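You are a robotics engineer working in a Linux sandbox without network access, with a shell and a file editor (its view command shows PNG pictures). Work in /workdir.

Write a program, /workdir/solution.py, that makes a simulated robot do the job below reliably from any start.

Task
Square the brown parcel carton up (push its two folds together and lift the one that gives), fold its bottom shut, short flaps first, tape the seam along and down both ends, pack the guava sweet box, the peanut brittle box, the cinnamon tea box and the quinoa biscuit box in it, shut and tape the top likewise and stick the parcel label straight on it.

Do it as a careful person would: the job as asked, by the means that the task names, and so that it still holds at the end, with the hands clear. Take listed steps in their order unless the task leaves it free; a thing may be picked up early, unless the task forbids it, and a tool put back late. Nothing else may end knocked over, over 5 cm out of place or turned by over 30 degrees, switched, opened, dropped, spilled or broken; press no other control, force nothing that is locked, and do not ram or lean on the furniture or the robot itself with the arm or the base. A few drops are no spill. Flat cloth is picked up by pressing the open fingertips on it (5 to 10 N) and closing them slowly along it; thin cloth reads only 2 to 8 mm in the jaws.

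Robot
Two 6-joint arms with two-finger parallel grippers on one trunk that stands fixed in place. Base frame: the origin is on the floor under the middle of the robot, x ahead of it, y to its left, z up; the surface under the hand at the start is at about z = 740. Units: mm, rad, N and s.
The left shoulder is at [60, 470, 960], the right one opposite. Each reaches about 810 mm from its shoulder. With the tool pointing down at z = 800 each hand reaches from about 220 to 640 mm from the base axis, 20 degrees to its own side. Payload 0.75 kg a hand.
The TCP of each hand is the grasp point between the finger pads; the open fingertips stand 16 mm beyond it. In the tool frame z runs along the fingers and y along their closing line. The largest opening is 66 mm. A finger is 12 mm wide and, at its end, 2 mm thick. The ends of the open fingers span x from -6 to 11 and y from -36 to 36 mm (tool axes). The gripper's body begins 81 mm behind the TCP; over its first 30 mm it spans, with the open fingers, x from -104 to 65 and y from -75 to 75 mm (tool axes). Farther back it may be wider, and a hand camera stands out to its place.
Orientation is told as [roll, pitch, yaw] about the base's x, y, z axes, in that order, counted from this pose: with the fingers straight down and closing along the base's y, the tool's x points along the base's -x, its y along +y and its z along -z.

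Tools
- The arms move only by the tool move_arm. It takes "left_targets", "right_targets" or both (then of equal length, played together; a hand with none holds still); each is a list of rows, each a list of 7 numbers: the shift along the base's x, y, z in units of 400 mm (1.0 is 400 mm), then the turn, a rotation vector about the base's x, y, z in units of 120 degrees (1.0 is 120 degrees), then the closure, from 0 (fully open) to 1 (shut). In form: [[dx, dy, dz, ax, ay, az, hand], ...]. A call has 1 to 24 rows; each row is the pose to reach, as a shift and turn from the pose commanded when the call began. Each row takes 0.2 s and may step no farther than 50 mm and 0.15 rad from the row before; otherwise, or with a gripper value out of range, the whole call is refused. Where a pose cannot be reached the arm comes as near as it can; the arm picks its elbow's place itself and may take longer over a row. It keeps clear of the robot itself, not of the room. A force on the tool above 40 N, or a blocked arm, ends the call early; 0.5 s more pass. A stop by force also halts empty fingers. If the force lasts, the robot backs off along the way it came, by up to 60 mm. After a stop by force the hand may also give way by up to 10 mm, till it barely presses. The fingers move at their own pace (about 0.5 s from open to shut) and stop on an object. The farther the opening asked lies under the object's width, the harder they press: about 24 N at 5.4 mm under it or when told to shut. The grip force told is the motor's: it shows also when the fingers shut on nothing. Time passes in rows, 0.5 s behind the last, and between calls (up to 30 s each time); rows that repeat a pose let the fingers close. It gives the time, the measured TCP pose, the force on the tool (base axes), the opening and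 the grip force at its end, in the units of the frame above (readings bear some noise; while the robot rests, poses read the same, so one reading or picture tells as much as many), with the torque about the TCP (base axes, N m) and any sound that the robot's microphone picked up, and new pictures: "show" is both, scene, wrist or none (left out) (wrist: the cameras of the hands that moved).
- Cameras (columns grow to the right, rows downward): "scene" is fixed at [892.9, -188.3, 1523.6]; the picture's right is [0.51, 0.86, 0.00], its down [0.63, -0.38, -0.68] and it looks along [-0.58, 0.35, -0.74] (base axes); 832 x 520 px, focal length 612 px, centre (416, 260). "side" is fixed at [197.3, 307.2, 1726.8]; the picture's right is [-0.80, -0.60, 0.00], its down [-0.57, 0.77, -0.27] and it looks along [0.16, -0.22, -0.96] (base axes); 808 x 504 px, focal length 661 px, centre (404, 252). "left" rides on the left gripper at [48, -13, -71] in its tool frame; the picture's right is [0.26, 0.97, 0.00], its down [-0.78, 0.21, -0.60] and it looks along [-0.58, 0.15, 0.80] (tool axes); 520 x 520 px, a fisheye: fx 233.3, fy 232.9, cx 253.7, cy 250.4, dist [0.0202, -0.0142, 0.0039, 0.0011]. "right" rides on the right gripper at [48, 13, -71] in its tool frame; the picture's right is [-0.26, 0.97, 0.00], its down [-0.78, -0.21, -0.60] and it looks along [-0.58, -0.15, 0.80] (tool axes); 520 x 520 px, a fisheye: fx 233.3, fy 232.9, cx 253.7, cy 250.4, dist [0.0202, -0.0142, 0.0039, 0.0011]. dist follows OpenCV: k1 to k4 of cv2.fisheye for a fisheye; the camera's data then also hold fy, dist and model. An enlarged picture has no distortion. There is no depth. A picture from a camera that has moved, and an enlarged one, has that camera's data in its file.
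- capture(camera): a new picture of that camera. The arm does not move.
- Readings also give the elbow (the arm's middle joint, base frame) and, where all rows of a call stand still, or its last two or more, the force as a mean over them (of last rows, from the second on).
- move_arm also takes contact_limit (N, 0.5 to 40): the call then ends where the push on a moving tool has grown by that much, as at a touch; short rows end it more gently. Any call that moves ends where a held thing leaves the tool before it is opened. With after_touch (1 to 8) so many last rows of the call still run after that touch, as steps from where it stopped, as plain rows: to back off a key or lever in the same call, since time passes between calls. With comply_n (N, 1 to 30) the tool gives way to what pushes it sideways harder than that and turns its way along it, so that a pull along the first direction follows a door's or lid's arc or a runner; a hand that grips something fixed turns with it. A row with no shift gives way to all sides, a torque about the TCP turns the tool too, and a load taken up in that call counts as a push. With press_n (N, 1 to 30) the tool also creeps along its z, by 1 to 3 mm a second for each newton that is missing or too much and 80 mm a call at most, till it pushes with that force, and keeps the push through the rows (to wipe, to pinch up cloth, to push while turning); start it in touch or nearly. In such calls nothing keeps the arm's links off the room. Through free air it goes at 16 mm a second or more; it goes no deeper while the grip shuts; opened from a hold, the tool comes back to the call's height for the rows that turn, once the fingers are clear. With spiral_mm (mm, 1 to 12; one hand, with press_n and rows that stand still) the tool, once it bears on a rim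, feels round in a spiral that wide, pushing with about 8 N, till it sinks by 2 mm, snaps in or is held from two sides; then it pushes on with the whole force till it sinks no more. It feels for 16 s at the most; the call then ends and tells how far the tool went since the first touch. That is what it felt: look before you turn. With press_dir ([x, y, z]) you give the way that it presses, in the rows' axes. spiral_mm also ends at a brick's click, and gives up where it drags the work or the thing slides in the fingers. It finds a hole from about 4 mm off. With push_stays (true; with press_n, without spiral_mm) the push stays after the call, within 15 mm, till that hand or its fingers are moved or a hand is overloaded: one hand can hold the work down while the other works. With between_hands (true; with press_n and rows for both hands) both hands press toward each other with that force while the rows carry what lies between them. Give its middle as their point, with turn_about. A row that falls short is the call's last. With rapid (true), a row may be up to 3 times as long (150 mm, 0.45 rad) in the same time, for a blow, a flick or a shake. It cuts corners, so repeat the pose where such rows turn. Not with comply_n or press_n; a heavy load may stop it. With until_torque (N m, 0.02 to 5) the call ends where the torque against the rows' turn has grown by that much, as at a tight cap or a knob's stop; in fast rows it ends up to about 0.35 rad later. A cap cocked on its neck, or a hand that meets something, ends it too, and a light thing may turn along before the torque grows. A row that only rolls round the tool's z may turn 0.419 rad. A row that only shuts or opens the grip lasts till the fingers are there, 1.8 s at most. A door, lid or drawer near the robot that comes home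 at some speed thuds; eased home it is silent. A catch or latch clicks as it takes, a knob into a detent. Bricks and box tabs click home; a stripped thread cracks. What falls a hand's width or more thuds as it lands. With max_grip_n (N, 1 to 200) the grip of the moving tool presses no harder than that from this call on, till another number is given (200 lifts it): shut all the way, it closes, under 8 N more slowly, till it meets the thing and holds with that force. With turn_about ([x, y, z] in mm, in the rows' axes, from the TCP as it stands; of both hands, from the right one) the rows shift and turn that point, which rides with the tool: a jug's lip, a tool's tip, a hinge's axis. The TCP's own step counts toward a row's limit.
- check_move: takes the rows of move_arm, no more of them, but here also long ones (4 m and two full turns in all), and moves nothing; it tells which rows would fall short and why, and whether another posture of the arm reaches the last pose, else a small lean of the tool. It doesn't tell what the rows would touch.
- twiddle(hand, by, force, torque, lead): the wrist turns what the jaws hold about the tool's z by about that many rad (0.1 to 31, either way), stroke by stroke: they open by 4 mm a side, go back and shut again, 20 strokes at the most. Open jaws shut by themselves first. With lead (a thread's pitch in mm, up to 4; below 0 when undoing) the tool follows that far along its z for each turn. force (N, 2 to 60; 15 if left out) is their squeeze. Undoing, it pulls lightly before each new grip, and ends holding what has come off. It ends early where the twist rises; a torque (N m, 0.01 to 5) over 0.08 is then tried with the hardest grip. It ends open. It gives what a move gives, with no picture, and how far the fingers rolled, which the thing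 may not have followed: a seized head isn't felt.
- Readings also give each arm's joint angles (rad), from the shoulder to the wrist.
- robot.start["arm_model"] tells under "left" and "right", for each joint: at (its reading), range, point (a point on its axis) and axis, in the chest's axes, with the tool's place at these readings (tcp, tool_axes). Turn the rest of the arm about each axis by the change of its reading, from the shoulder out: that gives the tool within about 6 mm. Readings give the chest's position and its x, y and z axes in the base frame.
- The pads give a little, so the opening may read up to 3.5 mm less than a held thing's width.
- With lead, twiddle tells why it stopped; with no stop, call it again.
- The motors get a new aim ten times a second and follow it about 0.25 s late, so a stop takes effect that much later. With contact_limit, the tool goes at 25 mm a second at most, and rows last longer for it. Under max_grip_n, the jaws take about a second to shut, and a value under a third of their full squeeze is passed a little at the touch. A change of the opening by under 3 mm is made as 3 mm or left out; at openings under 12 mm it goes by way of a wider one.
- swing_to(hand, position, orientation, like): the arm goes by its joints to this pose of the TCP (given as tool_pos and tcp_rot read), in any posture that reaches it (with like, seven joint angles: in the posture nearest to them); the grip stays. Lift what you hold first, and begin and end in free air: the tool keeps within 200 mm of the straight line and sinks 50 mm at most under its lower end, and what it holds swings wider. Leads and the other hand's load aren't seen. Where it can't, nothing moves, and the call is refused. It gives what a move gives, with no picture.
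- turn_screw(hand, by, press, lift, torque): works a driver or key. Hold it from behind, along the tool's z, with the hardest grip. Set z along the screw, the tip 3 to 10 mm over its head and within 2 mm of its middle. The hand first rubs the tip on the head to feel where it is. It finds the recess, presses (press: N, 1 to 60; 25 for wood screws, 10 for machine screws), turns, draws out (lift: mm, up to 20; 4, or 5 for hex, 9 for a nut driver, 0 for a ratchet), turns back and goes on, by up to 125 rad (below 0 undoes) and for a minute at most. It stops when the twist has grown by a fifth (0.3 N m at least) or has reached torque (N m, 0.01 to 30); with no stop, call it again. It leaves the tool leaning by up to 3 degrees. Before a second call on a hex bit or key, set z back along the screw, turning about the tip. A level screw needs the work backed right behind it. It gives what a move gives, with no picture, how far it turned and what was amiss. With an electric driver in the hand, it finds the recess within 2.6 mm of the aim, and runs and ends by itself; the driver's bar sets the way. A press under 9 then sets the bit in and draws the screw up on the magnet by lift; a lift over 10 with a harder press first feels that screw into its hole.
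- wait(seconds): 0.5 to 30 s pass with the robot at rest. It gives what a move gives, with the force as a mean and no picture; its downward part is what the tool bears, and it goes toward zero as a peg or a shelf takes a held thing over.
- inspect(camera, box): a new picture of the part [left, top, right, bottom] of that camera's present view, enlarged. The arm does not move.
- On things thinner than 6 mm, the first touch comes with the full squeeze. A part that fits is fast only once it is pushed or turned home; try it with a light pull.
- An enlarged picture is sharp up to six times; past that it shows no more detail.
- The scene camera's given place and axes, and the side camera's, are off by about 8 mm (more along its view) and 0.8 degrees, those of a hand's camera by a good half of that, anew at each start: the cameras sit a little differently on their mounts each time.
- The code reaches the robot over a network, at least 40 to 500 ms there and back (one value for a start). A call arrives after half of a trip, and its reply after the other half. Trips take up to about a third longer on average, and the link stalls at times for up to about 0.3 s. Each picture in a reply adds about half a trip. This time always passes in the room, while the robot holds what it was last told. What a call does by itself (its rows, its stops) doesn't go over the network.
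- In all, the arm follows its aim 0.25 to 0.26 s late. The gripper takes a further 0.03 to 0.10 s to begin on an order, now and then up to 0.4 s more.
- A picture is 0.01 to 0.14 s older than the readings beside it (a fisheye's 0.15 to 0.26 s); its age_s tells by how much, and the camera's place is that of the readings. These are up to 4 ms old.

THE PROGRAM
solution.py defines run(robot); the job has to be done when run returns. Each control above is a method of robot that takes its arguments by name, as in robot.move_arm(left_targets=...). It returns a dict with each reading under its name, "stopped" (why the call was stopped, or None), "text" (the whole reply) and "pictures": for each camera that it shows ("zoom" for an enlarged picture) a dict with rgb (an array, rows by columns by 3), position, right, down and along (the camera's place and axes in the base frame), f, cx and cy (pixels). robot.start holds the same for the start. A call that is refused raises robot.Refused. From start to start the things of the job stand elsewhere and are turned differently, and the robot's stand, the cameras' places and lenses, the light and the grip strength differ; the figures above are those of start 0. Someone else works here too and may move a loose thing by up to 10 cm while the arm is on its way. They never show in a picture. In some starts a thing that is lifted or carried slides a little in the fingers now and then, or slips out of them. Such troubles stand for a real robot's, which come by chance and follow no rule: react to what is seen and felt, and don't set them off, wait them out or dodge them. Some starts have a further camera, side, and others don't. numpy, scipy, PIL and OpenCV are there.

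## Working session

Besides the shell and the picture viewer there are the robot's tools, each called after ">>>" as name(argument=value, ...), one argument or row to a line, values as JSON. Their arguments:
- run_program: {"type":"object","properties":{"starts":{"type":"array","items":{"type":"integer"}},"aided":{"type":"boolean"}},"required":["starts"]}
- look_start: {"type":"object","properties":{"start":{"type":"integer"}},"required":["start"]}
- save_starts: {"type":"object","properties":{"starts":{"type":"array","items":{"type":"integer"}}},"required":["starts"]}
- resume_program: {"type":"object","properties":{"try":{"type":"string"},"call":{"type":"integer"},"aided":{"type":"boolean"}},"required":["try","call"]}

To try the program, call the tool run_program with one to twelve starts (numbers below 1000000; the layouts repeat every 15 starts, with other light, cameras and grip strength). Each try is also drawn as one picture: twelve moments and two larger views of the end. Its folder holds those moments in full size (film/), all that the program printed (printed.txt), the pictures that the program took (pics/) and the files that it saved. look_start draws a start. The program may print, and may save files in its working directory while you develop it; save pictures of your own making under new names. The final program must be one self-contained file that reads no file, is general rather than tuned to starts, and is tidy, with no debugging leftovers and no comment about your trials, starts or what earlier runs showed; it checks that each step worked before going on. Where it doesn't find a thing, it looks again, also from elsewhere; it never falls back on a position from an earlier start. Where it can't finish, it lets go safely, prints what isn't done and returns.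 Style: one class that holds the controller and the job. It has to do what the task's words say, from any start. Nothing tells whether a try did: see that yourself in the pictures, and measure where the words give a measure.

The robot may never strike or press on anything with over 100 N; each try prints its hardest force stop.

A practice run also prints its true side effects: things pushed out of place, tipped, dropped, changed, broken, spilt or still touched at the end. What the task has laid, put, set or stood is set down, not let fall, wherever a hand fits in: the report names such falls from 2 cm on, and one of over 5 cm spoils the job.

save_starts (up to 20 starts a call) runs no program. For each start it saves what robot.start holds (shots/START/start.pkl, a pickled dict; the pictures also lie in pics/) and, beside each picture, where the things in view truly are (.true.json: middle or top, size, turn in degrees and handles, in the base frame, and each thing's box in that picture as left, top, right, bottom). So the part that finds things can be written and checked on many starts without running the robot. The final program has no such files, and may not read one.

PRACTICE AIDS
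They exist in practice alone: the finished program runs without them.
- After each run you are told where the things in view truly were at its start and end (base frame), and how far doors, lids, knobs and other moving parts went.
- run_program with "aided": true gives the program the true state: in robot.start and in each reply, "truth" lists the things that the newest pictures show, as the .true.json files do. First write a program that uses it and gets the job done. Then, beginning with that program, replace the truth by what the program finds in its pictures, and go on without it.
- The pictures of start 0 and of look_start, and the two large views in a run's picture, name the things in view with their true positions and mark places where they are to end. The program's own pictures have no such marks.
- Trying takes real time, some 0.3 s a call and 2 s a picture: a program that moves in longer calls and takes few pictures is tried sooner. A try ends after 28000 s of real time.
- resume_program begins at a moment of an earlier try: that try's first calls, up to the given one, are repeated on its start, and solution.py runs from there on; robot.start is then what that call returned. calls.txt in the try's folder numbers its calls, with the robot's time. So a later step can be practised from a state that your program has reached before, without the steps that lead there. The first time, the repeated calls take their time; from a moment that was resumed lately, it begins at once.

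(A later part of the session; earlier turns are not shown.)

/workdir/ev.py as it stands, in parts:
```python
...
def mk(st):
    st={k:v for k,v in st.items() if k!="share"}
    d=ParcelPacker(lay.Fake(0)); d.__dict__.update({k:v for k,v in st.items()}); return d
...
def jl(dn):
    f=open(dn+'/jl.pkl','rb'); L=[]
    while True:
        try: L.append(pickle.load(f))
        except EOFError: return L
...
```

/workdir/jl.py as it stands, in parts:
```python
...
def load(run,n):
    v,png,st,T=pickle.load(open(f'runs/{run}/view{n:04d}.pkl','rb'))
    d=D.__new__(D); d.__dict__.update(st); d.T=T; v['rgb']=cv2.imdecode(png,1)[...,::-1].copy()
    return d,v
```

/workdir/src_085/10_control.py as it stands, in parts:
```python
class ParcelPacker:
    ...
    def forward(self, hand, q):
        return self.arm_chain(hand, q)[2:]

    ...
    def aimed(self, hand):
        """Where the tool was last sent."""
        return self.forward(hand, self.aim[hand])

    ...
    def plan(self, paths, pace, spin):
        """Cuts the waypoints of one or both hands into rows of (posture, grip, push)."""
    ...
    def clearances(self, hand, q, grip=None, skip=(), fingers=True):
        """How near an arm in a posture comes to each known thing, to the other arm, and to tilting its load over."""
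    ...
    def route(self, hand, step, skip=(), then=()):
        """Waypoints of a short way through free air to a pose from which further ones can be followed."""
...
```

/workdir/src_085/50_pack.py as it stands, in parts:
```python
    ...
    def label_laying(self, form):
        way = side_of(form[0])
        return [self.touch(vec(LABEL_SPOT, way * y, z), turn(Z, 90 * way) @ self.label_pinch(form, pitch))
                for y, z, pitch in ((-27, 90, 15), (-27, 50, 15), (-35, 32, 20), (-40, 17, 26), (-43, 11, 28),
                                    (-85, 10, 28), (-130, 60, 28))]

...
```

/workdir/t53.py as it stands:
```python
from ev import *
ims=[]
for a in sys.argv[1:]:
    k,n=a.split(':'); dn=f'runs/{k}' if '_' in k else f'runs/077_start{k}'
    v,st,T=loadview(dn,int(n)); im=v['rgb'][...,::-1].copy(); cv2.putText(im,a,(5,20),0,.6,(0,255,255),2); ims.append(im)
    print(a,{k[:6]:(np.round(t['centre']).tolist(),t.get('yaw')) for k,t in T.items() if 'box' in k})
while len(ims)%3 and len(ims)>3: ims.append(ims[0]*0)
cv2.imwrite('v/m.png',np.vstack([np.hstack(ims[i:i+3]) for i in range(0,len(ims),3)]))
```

```bash
cd /workdir; awk '$1>=612 && $1<=712' runs/085_start55/log.txt | cut -c1-150 | grep -v "tape True" | head -40; grep -E "^ *(61[4-9]|66[5-9]|67[0-6]) " runs/085_start55/moves.txt | cut -c1-140; echo; awk '$1>=684' runs/085_start65/log.txt | cut -c1-150 | head -10;  grep -E "^ *(69[0-9]) " runs/085_start65/moves.txt | cut -c1-140
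```

```text
 618 !! stopped in row 16 (left hand): the held thing left the tool; the commanded pose is now the measured one
 619 TROUBLE the gun has slipped from the left hand [('tape', 1493), ('put_back', 1811), ('travel', 703)]
 626   loca carton 0 [407.2 233.  -12.6] moved [ -6.2 -26.2   1.1] err [-0.5 -0.5 -0.1] q73 wall 88/88 b:90,?,?,? t:90,90,90,90
 628   tape False 62 57 56 53 50 46 41 36 24 19 15 8 1 8 7 5 11 20 21 22 21
 630 == 20 put the tape gun back t=1424/1979
 633   loca gun None [479.2 601.8  19. ] moved [0. 0. 0.] err [ 75.2 261.7 -73. ] q45 
 635   loca gun None [479.2 601.8  19. ] moved [0. 0. 0.] err [ 75.2 261.7 -73. ] q45 
 637   loca gun None [479.2 601.8  19. ] moved [0. 0. 0.] err [ 75.2 261.7 -73. ] q45 
 639   loca gun None [479.2 601.8  19. ] moved [0. 0. 0.] err [ 75.2 261.7 -73. ] q45 
 639 TROUBLE the gun cannot be found [('gun_back', 1459), ('gun_is_over', 1390), ('locate', 969)]
 641   loca gun None [479.2 601.8  19. ] moved [0. 0. 0.] err [ 75.2 261.7 -73. ] q45 
 643   loca gun None [479.2 601.8  19. ] moved [0. 0. 0.] err [ 75.2 261.7 -73. ] q45 
 645   loca gun None [479.2 601.8  19. ] moved [0. 0. 0.] err [ 75.2 261.7 -73. ] q45 
 647   loca gun None [479.2 601.8  19. ] moved [0. 0. 0.] err [ 75.2 261.7 -73. ] q45 
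 647 TROUBLE the gun cannot be found [('gun_back', 1459), ('gun_is_over', 1390), ('locate', 969)]
 649   loca gun None [479.2 601.8  19. ] moved [0. 0. 0.] err [ 75.2 261.7 -73. ] q45 
 651   loca gun None [479.2 601.8  19. ] moved [0. 0. 0.] err [ 75.2 261.7 -73. ] q45 
 653   loca gun None [479.2 601.8  19. ] moved [0. 0. 0.] err [ 75.2 261.7 -73. ] q45 
 655   loca gun None [479.2 601.8  19. ] moved [0. 0. 0.] err [ 75.2 261.7 -73. ] q45 
 655 TROUBLE the gun cannot be found [('gun_back', 1459), ('gun_is_over', 1390), ('locate', 969)]
 657   loca gun None [479.2 601.8  19. ] moved [0. 0. 0.] err [ 75.2 261.7 -73. ] q45 
 659   loca gun None [479.2 601.8  19. ] moved [0. 0. 0.] err [ 75.2 261.7 -73. ] q45 
 661   loca gun 0 [401.2 482.1 -52. ] moved [ -78.  -119.8  -71. ] err [ -2.8 142.   36. ] q47 
 663   loca gun 0 [407.2 321.1 -75.5] moved [   6.  -161.   -23.5] err [  3.2 -19.   12.5] q55 
 665   loca gun 0 [416.2 322.6 -74.6] moved [9.  1.5 0.9] err [ 12.2 -17.5  13.4] q45 
 669   loca gun None [416.2 322.6 -74.6] moved [0. 0. 0.] err [ 12.2 -17.5  13.4] q45 
 671   loca gun 0 [416.9 361.8 -71.1] moved [ 0.8 39.2  3.5] err [12.9 21.7 16.9] q53 
 674 !! stopped in row 19 (left hand): the force on the tool passed its limit at 46 N (the readings are from after the stop); the commanded pose is no
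 674 TROUBLE a move was cut short (stopped in row 19 (left hand): the force on the tool passed its limit at 46 N (the readings are from after the stop
 677   loca gun 0 [436.9 368.1 -67. ] moved [20.   6.2  4.1] err [ 1.3  9.2 11. ] q53 
 681   loca gun 0 [425.4 366.8 -70.1] moved [-11.5  -1.2  -3.1] err [-10.2   7.9   7.9] q53 
 685   conf gun 0 [429.9 288.8 -70. ] moved [  4.5 -78.    0.1] err [-20.9 -71.    5. ] q73 
 685 TROUBLE the gun seems to have moved [('gun_back', 1461), ('take_gun', 1441), ('fetch_gun', 1419)]
 687   loca gun 0 [440.9 385.3 -53. ] moved [11.  96.5 17. ] err  q61 
 689   loca gun 0 [419.9 378.1 -60.5] moved [-21.   -7.2  -7.5] err [-18.8  -3.8   5.5] q62 
 693   loca gun 0 [428.9 386.1 124.1] moved [9.  8.  4.6] err [-9.8  4.2 10.1] q59 
 697   conf gun 0 [455.9 259.6 -61.2] moved [  27.  -126.5   -5.4] err [  11.5 -126.4    5.8] q61 
 697 TROUBLE the gun seems to have moved [('gun_back', 1461), ('take_gun', 1441), ('fetch_gun', 1419)]
 699   loca gun 0 [454.9 411.6 -73. ] moved [ -1.  152.  -11.8] err  q48 
 701   loca gun 0 [418.9 394.6 -63.6] moved [-36.  -17.    9.4] err [-22.5  -3.4   3.4] q69 
614 tape_right 1551 | l [   3.4 -184.3  196.7] lag [-1. -0. -4.] F [ 5.5 -6.9 -3.1] w 21.8 
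615 tape_right 1552 heard: snap | l [  1.9 113.7 232.5] lag [-2.4  0.8 -3.1] F [-3.5 -1.3 -6.5] w 21.8 
616 tape_right 1552 | l [  3.5 303.8 116.2] lag [-0.9 -0.4  1.1] F [-0.4  0.  -1.6] w 21.8 
617 lift_off 1499 | r [ -63.  -112.6   57.3] lag [ 1.3 -0.  -1.7] F [-0.6 10.3 -1.3] w 20.0 
618 travel 703 heard: thud 619 lose 1804 | l [-13.2 343.9 225.1] lag [0.8 0.4 4.4] F [-0.3 -1.2 -2.6] w 0.0 
666 travel 703 | l [-101.   107.4  220.4] lag [-0.1  1.3 -1. ] F [ 0.3 -0.8 -2.8] w 65.9 
668 travel 703 | l [-34.4  94.1  77.1] lag [ 0.6  0.2 -0.8] F [ 0.4 -0.5  3.8] w 65.9 
670 travel 703 | l [-60.   67.7 139.9] lag [ 0.1  0.8 -1.4] F [ 1.1 -0.5 -3.2] w 65.9 
672 travel 703 | l [-110.2  135.   221.4] lag [-0.3 -0.6 -0. ] F [ 1.3 -0.7 -2.9] w 65.9 
674 travel 703 | l [-31.1 179.7  12.5] lag [0. 0. 0.] F [1.6 0.3 1.6] w 52.5 
676 travel 703 | l [-43.7 130.7  76.9] lag [-0.5  0.8 -0.9] F [ 0.4 -0.3  2.3] w 65.9 

 686   loca label 0 [552.8  12.   18.8] moved [  9.8 -21.    5. ] err [-0.2  1.   0.8] q75 
 691   conf label 0 [550.5  10.   17.6] moved [-2.2 -2.  -1.1] err [-2.5 -1.  -0.4] q76 
 697   label ('right', 0, 1) True 0.0
 697 == 22 lay it on the top t=1822/2437
 698 TROUBLE the robot refuses a call (it found no way there; nothing moved) [('lay_label', 1743), ('travel', 700), ('swing', 549)]
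 698 TROUBLE the robot refuses a call (it found no way there; nothing moved) [('lay_label', 1743), ('travel', 700), ('swing', 549)]
 698 TROUBLE the robot refuses a call (it found no way there; nothing moved) [('lay_label', 1743), ('travel', 700), ('swing', 549)]
 698 TROUBLE the robot refuses a call (it found no way there; nothing moved) [('lay_label', 1743), ('travel', 700), ('swing', 549)]
 698 TROUBLE the robot refuses a call (it found no way there; nothing moved) [('lay_label', 1743), ('travel', 700), ('swing', 549)]
 698 TROUBLE the robot refuses a call (it found no way there; nothing moved) [('lay_label', 1743), ('travel', 700), ('swing', 549)]
690 travel 703 | r [ 126.4 -256.    -4.8] lag [-0.2 -1.5  0.2] F [-1.3 -4.8  3.4] w 29.6 
692 take_label 1725 | r [ 167.3 -229.6  -28.1] lag [ 0.6 -1.7 -0. ] F [-1.7 -4.3  2.9] w 29.6 
693 grasp 1785 | r [ 169.1 -226.6  -22.2] lag [2.2 1.2 5.6] F [-3.7 -5.8  5.5] w 0.0 
694 take_label 1730 | r [ 161.1 -233.4  -21.9] lag [ 2.7 -0.   3. ] F [ 3.8  6.3 -4.2] w 0.0 
695 take_label 1730 | r [ 134.1 -249.7  -13.4] lag [ 0.7  0.3 -0.4] F [ 1.6  6.4 -5.2] w 0.0 
696 take_label 1730 | r [ 130.8 -252.9   80. ] lag [ 1.5 -0.3 -2.1] F [ 1.7  5.1 -3.8] w 0.0 
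698 travel 703 | r [  31.3 -115.6  158.3] lag [-1.  -0.  -0.4] F [-2.4 -6.2  2.1] w 0.0 
699 let_go 1893 | r [  31.9 -116.2   40.2] lag [-0.5 -0.6 -0.6] F [-1.6 -3.4  3.2] w 0.0 
```

```bash
cd /workdir; ls runs/085_start55/view06[3-9]* | xargs -n1 basename | tr '\n' ' '; python3 t53.py 085_start55:633 085_start55:635 085_start55:639 085_start55:657 085_start55:681 085_start55:685 2>&1 | cut -c1-60
```

```text
view0630.pkl view0633.pkl view0635.pkl view0637.pkl view0639.pkl view0641.pkl view0643.pkl view0645.pkl view0647.pkl view0649.pkl view0651.pkl view0653.pkl view0655.pkl view0657.pkl view0659.pkl view0661.pkl view0663.pkl view0665.pkl view0667.pkl view0669.pkl view0671.pkl view0673.pkl view0677.pkl view0679.pkl view0681.pkl view0683.pkl view0685.pkl view0687.pkl view0689.pkl view0691.pkl view0693.pkl view0695.pkl view0697.pkl view0699.pkl 085_start55:633 {'guava ': ([467.0, 282.0, 766.0], 82.0), 'p
085_start55:635 {'guava ': ([467.0, 282.0, 766.0], 82.0), 'p
085_start55:639 {'guava ': ([467.0, 282.0, 766.0], 82.0), 'p
085_start55:657 {'guava ': ([467.0, 282.0, 766.0], 82.0), 'p
085_start55:681 {'guava ': ([468.0, 274.0, 766.0], 82.0), 'p
085_start55:685 {'guava ': ([468.0, 274.0, 766.0], 82.0), 'p
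```

View /workdir/v/m.png

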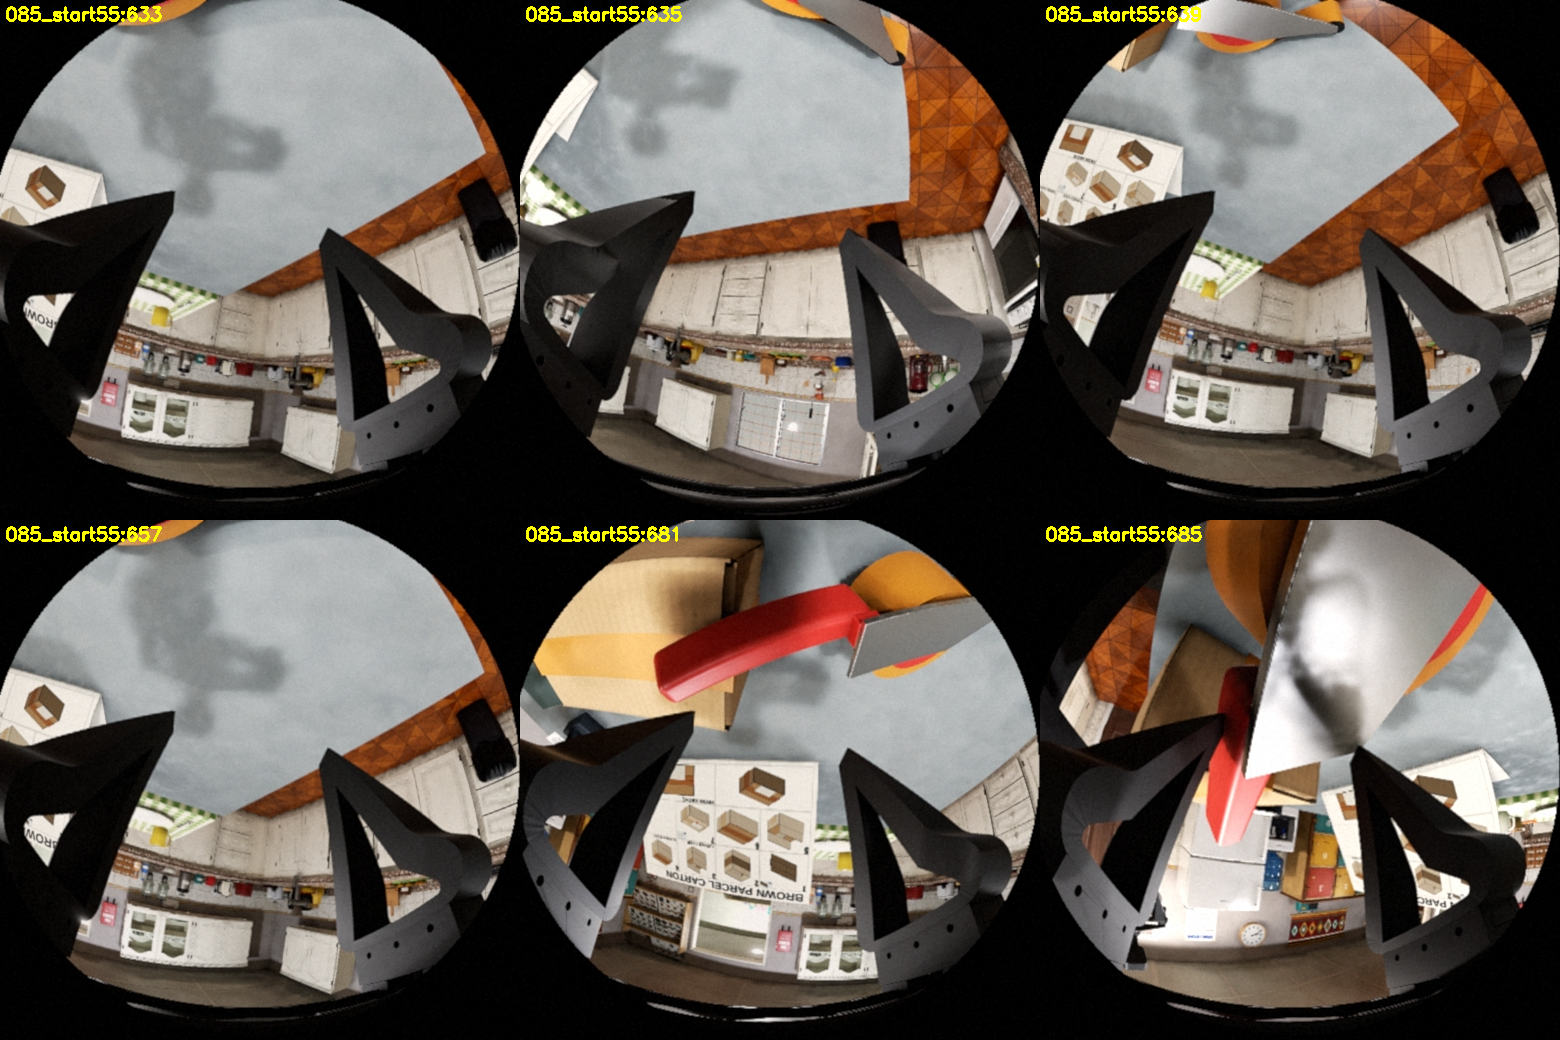

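```bash
cd /workdir; ls runs/085_start55 | grep -v -E "^(view|find|s[0-9])"; cat > t62.py <<'EOF'
from ev import *
dn='runs/085_start65'
d=mk(pickle.load(open(glob.glob(dn+'/s22*.ck')[0],'rb')))
steps=d.label_laying(d.label_form)
rows=d.plan({'right':d.route('right',steps[0],(),steps[1:])},30.,.11)['right']
for q,*_ in rows: print(np.round(np.degrees(q)),d.forward('right',q)[0],'%.0f'%min(d.clearances('right',q).values()))
print('left',np.degrees(d.aim['left']),d.aimed('left')[0])
L=jl(dn); print([ (r[0],r[1],np.round(np.degrees(r[2]))) for r in L if r[0] in(696,698)])
EOF
python3 t62.py; grep -n "def centred" -A42 src/30_carton.py; grep -n "def tip_over" -A48 src/30_carton.py
```

```text
calls.txt
film
film.png
jl.pkl
log.txt
moves.txt
pics
printed.txt
solution.py
[ 62.  34.  95.  66. -41.  43.] [452.2   1.4 937.7] 55
[ 62.  34.  92.  65. -36.  42.] [447.3  25.9 947.4] 64
[ 63.  34.  89.  63. -31.  41.] [440.9  49.1 957.9] 60
[ 63.  34.  86.  62. -27.  40.] [433.2  71.  969.2] 63
[ 63.  35.  83.  60. -22.  38.] [424.4  91.3 981.1] 71
[ 63.  35.  80.  59. -17.  37.] [414.5 110.  993.4] 83
[ 64.  35.  77.  57. -13.  36.] [ 403.7  126.9 1005.9] 96
[ 64.  35.  77.  57. -13.  36.] [ 403.7  126.9 1005.9] 96
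[64. 39. 72. 63. -9. 29.] [401.4 145.6 989.2] 76
[64. 43. 67. 69. -4. 22.] [397.1 164.2 974.1] 60
[64. 47. 62. 75. -0. 15.] [391.2 182.3 961.1] 46
[64. 51. 57. 81.  4.  8.] [384.  199.6 950.3] 36
[64. 55. 52. 87.  8.  1.] [375.9 215.7 942. ] 29
[64. 56. 50. 89. 10. -2.] [372.5 221.8 939.4] 28
[64. 57. 49. 91. 11. -3.] [370.3 225.3 938. ] 27
[64. 58. 48. 92. 11. -5.] [368.9 227.6 937.1] 27
left [ 17.3 -21.1 103.5   0.   97.6  17.3] [ 300.  400. 1100.]
[(696, 'right', array([ 62.,  33.,  98.,  68., -45.,  44.])), (698, 'right', array([ 64.,  35.,  77.,  57., -13.,  36.]))]
231:    def centred(self, goal, flap):
232-        """Tells whether the standing carton is at a place; slides it there if not."""
233-        off = self.places["carton"] - goal
234-        if np.linalg.norm(off[:2]) < 12 and abs(off[2]) < 5:
235-            return True
236-        self.shift_carton(goal, flap)
237-        return False
238-
239-    def fold_short(self):
240-        """Folds both short flaps in, each against the other's push; spread fingertips keep the carton from skewing.
241-        Tells whether they are folded."""
242-        states = ((0, 0), (45, 45), (45, 0), (0, 45))
243-        state = states[self.locate("carton", [standing_shape(self.rim, *angles, 0, 0) for angles in states])]
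244-        if all(state):
245-            return True
246-        if not self.centred(STATION, "near" if state[0] else "left"):
247-            return False
248-        arc = [(angle, radius - angle / 30, 1, 2 + angle / 45) for angle, radius, _ in FLAP_ARC]
249-        arc = [(0, 62, 25, 0), (0, 62, 5, 0), *arc, (50, 50, 2, 0), (30, 80, 30, 0), (0, 110, 25, 0)]
250-        paths = [[self.on(h, angle, radius, slanted(max(80 - angle, 60), 90 * side_of(h), 0), off, force=force, grip=0.15)
251-                  for angle, radius, off, force in arc] for h in HANDS]
252-        for h, steps in zip(HANDS, paths):
253-            self.travel(h, steps)
254-        self.move(*(steps[1:3] for steps in paths), pace=5, dwell=1)
255-        self.move(*(steps[3:-3] for steps in paths), pace=5, spin=0.06, dwell=2)
256-        self.move(*(steps[-3:] for steps in paths), pace=15)
257-        self.note("carton", self.places["carton"], standing_shape(self.rim, 45, 45, 0, 0))
258-        return False
259-
260-    def crease_short(self, flap):
261-        """Bends a short flap on into the carton, so that it stays low: one finger pushes it, the other backs the wall."""
262-        self.locate("carton")
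263-        self.make_way("right")
264-        steps = [self.touch(vec(35, (width / 2 - outer) * side_of(flap), up), slanted(18, 0, 180), -force * Z, 1 - width / 66)
265-                 for outer, width, up, force in ((125, 55, 105, 0), (125, 55, 52, 0), (123, 55, -11, 3), (118, 55, -18, 4),
266-                                                 (116, 47, -25, 5), (115, 39, -30, 5), (114, 31, -34, 5))]
267-        self.travel("left", steps)
268-        self.move(steps[1], pace=20)
269-        self.move(steps[2], pace=7, dwell=1)
270-        if self.lag("left")[2] > 6:
271-            raise Trouble("a finger has come down on the rim")
272-        self.move(steps[3:], pace=6, dwell=3)
273-        bent = self.lag("left")[2] < 10 and self.width("left") < 38
174:    def tip_over(self):
175-        """Lays the inverted carton on its side, open end near, between both hands. Tells whether it lies."""
176-        lying = tube_shape(90, 179.0)
177-        if self.locate("carton", [standing_shape(INVERTED, 90, 90, 90, 90), lying]) == 1:
178-            return True
179-
180-        def path(hand, form):
181-            inward, steps = side_of(hand) * Y, []
182-            for tilt, up, gap, force in ((0, 30, 30, 0), (0, 0, 8, 0), (0, 0, 0, 9), (0, 15, 0, 9), (15, 15, 0, 9),
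183-                                         (30, 15, 0, 9), (45, 15, 0, 9), (60, 15, 0, 9), (75, 15, 0, 9), (90, 15, 0, 9),
184-                                         (90, -2, 0, 9), (90, 0, 3, 0), (90, 20, 30, 0)):
185-                height = up + 126.5 * np.cos(np.radians(tilt)) + 79 * np.sin(np.radians(tilt)) - INVERTED
186-                side = turn(Y, tilt + form[1]) @ -Z
187-                R = tool_axes(inward - side * np.tan(np.radians(form[0])), x=side)
188-                point = height * Z + turn(Y, tilt) @ vec(-44, 0, 15) - (114 + gap + form[0] / 10) * inward
189-                steps.append(self.touch(point, R, force * inward, 0.3, FINGERTIP * Z))
190-            return steps
191-
192-        paths = []
193-        for h in HANDS:
194-            forms = product((0, 12), range(-45, 315, 30))
195-            paths.append(self.choose(h, lambda form: path(h, form), forms, skip=("carton", *HANDS), grip=0.3))
196-            self.travel(h, paths[-1])
197-        for part, pace in ((slice(1, 2), 15), (slice(2, 3), 3), (slice(3, 4), 6), (slice(4, 10), 12), (slice(10, 11), 5),
198-                           (slice(11, 12), 3), (slice(12, 13), 15)):
199-            self.move(*(steps[part] for steps in paths), pace=pace, spin=0.08, dwell=1)
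200-        self.note("carton", self.places["carton"], lying)
201-        return False
202-
203-    def shift_carton(self, goal, flap):
204-        """Slides the standing carton to a place by a flap that stands up."""
205-        place, shape, out = self.places["carton"], self.shapes["carton"], vec(*FLAPS[flap], 0)
206-        pinch = out * vec(77, 112, 0) + 26 * Z
207-        way = turn(Z, -place[2]) @ vec(*(goal - place)[:2], 0)
208-        drag = (0.7 + 0.5 * len(self.packed)) * unit(way)
209-
210-        def path(form):
211-            R, M = tool_axes(leaning(np.cross(Z, out), form[0]), y=form[1] * out), turn(Z, goal[2] - place[2])
212-            return [self.touch(pinch - 85 * R[:, 2], R, grip=0.4), self.touch(pinch, R),
213-                    self.touch(way + M @ pinch, M @ R, drag), self.touch(way + M @ (pinch - 85 * R[:, 2]), M @ R)]
214-
215-        steps = self.choose("left", path, product((0, -20, 20), (1, -1)), skip=("carton", "right"))
216-        self.travel("left", steps)
217-        self.move(steps[1], pace=12, dwell=1)
218-        self.grasp("left", "carton", 1.0, 6.0)
219-        self.move([Step(push=steps[2].push), steps[2], Step(push=0 * Z)], pace=8, spin=0.05, dwell=1)
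220-        self.release("left", 0.4)
221-        self.move(steps[3])
222-        self.note("carton", goal, shape)
```

```bash
cd /workdir && wc -l src/*.py job.py
```

```text
   312 src/00_head.py
   486 src/10_control.py
   188 src/15_sight.py
    41 src/20_survey.py
   333 src/30_carton.py
   194 src/40_tape.py
   226 src/50_pack.py
   126 src/60_run.py
  1906 job.py
  3812 total
```

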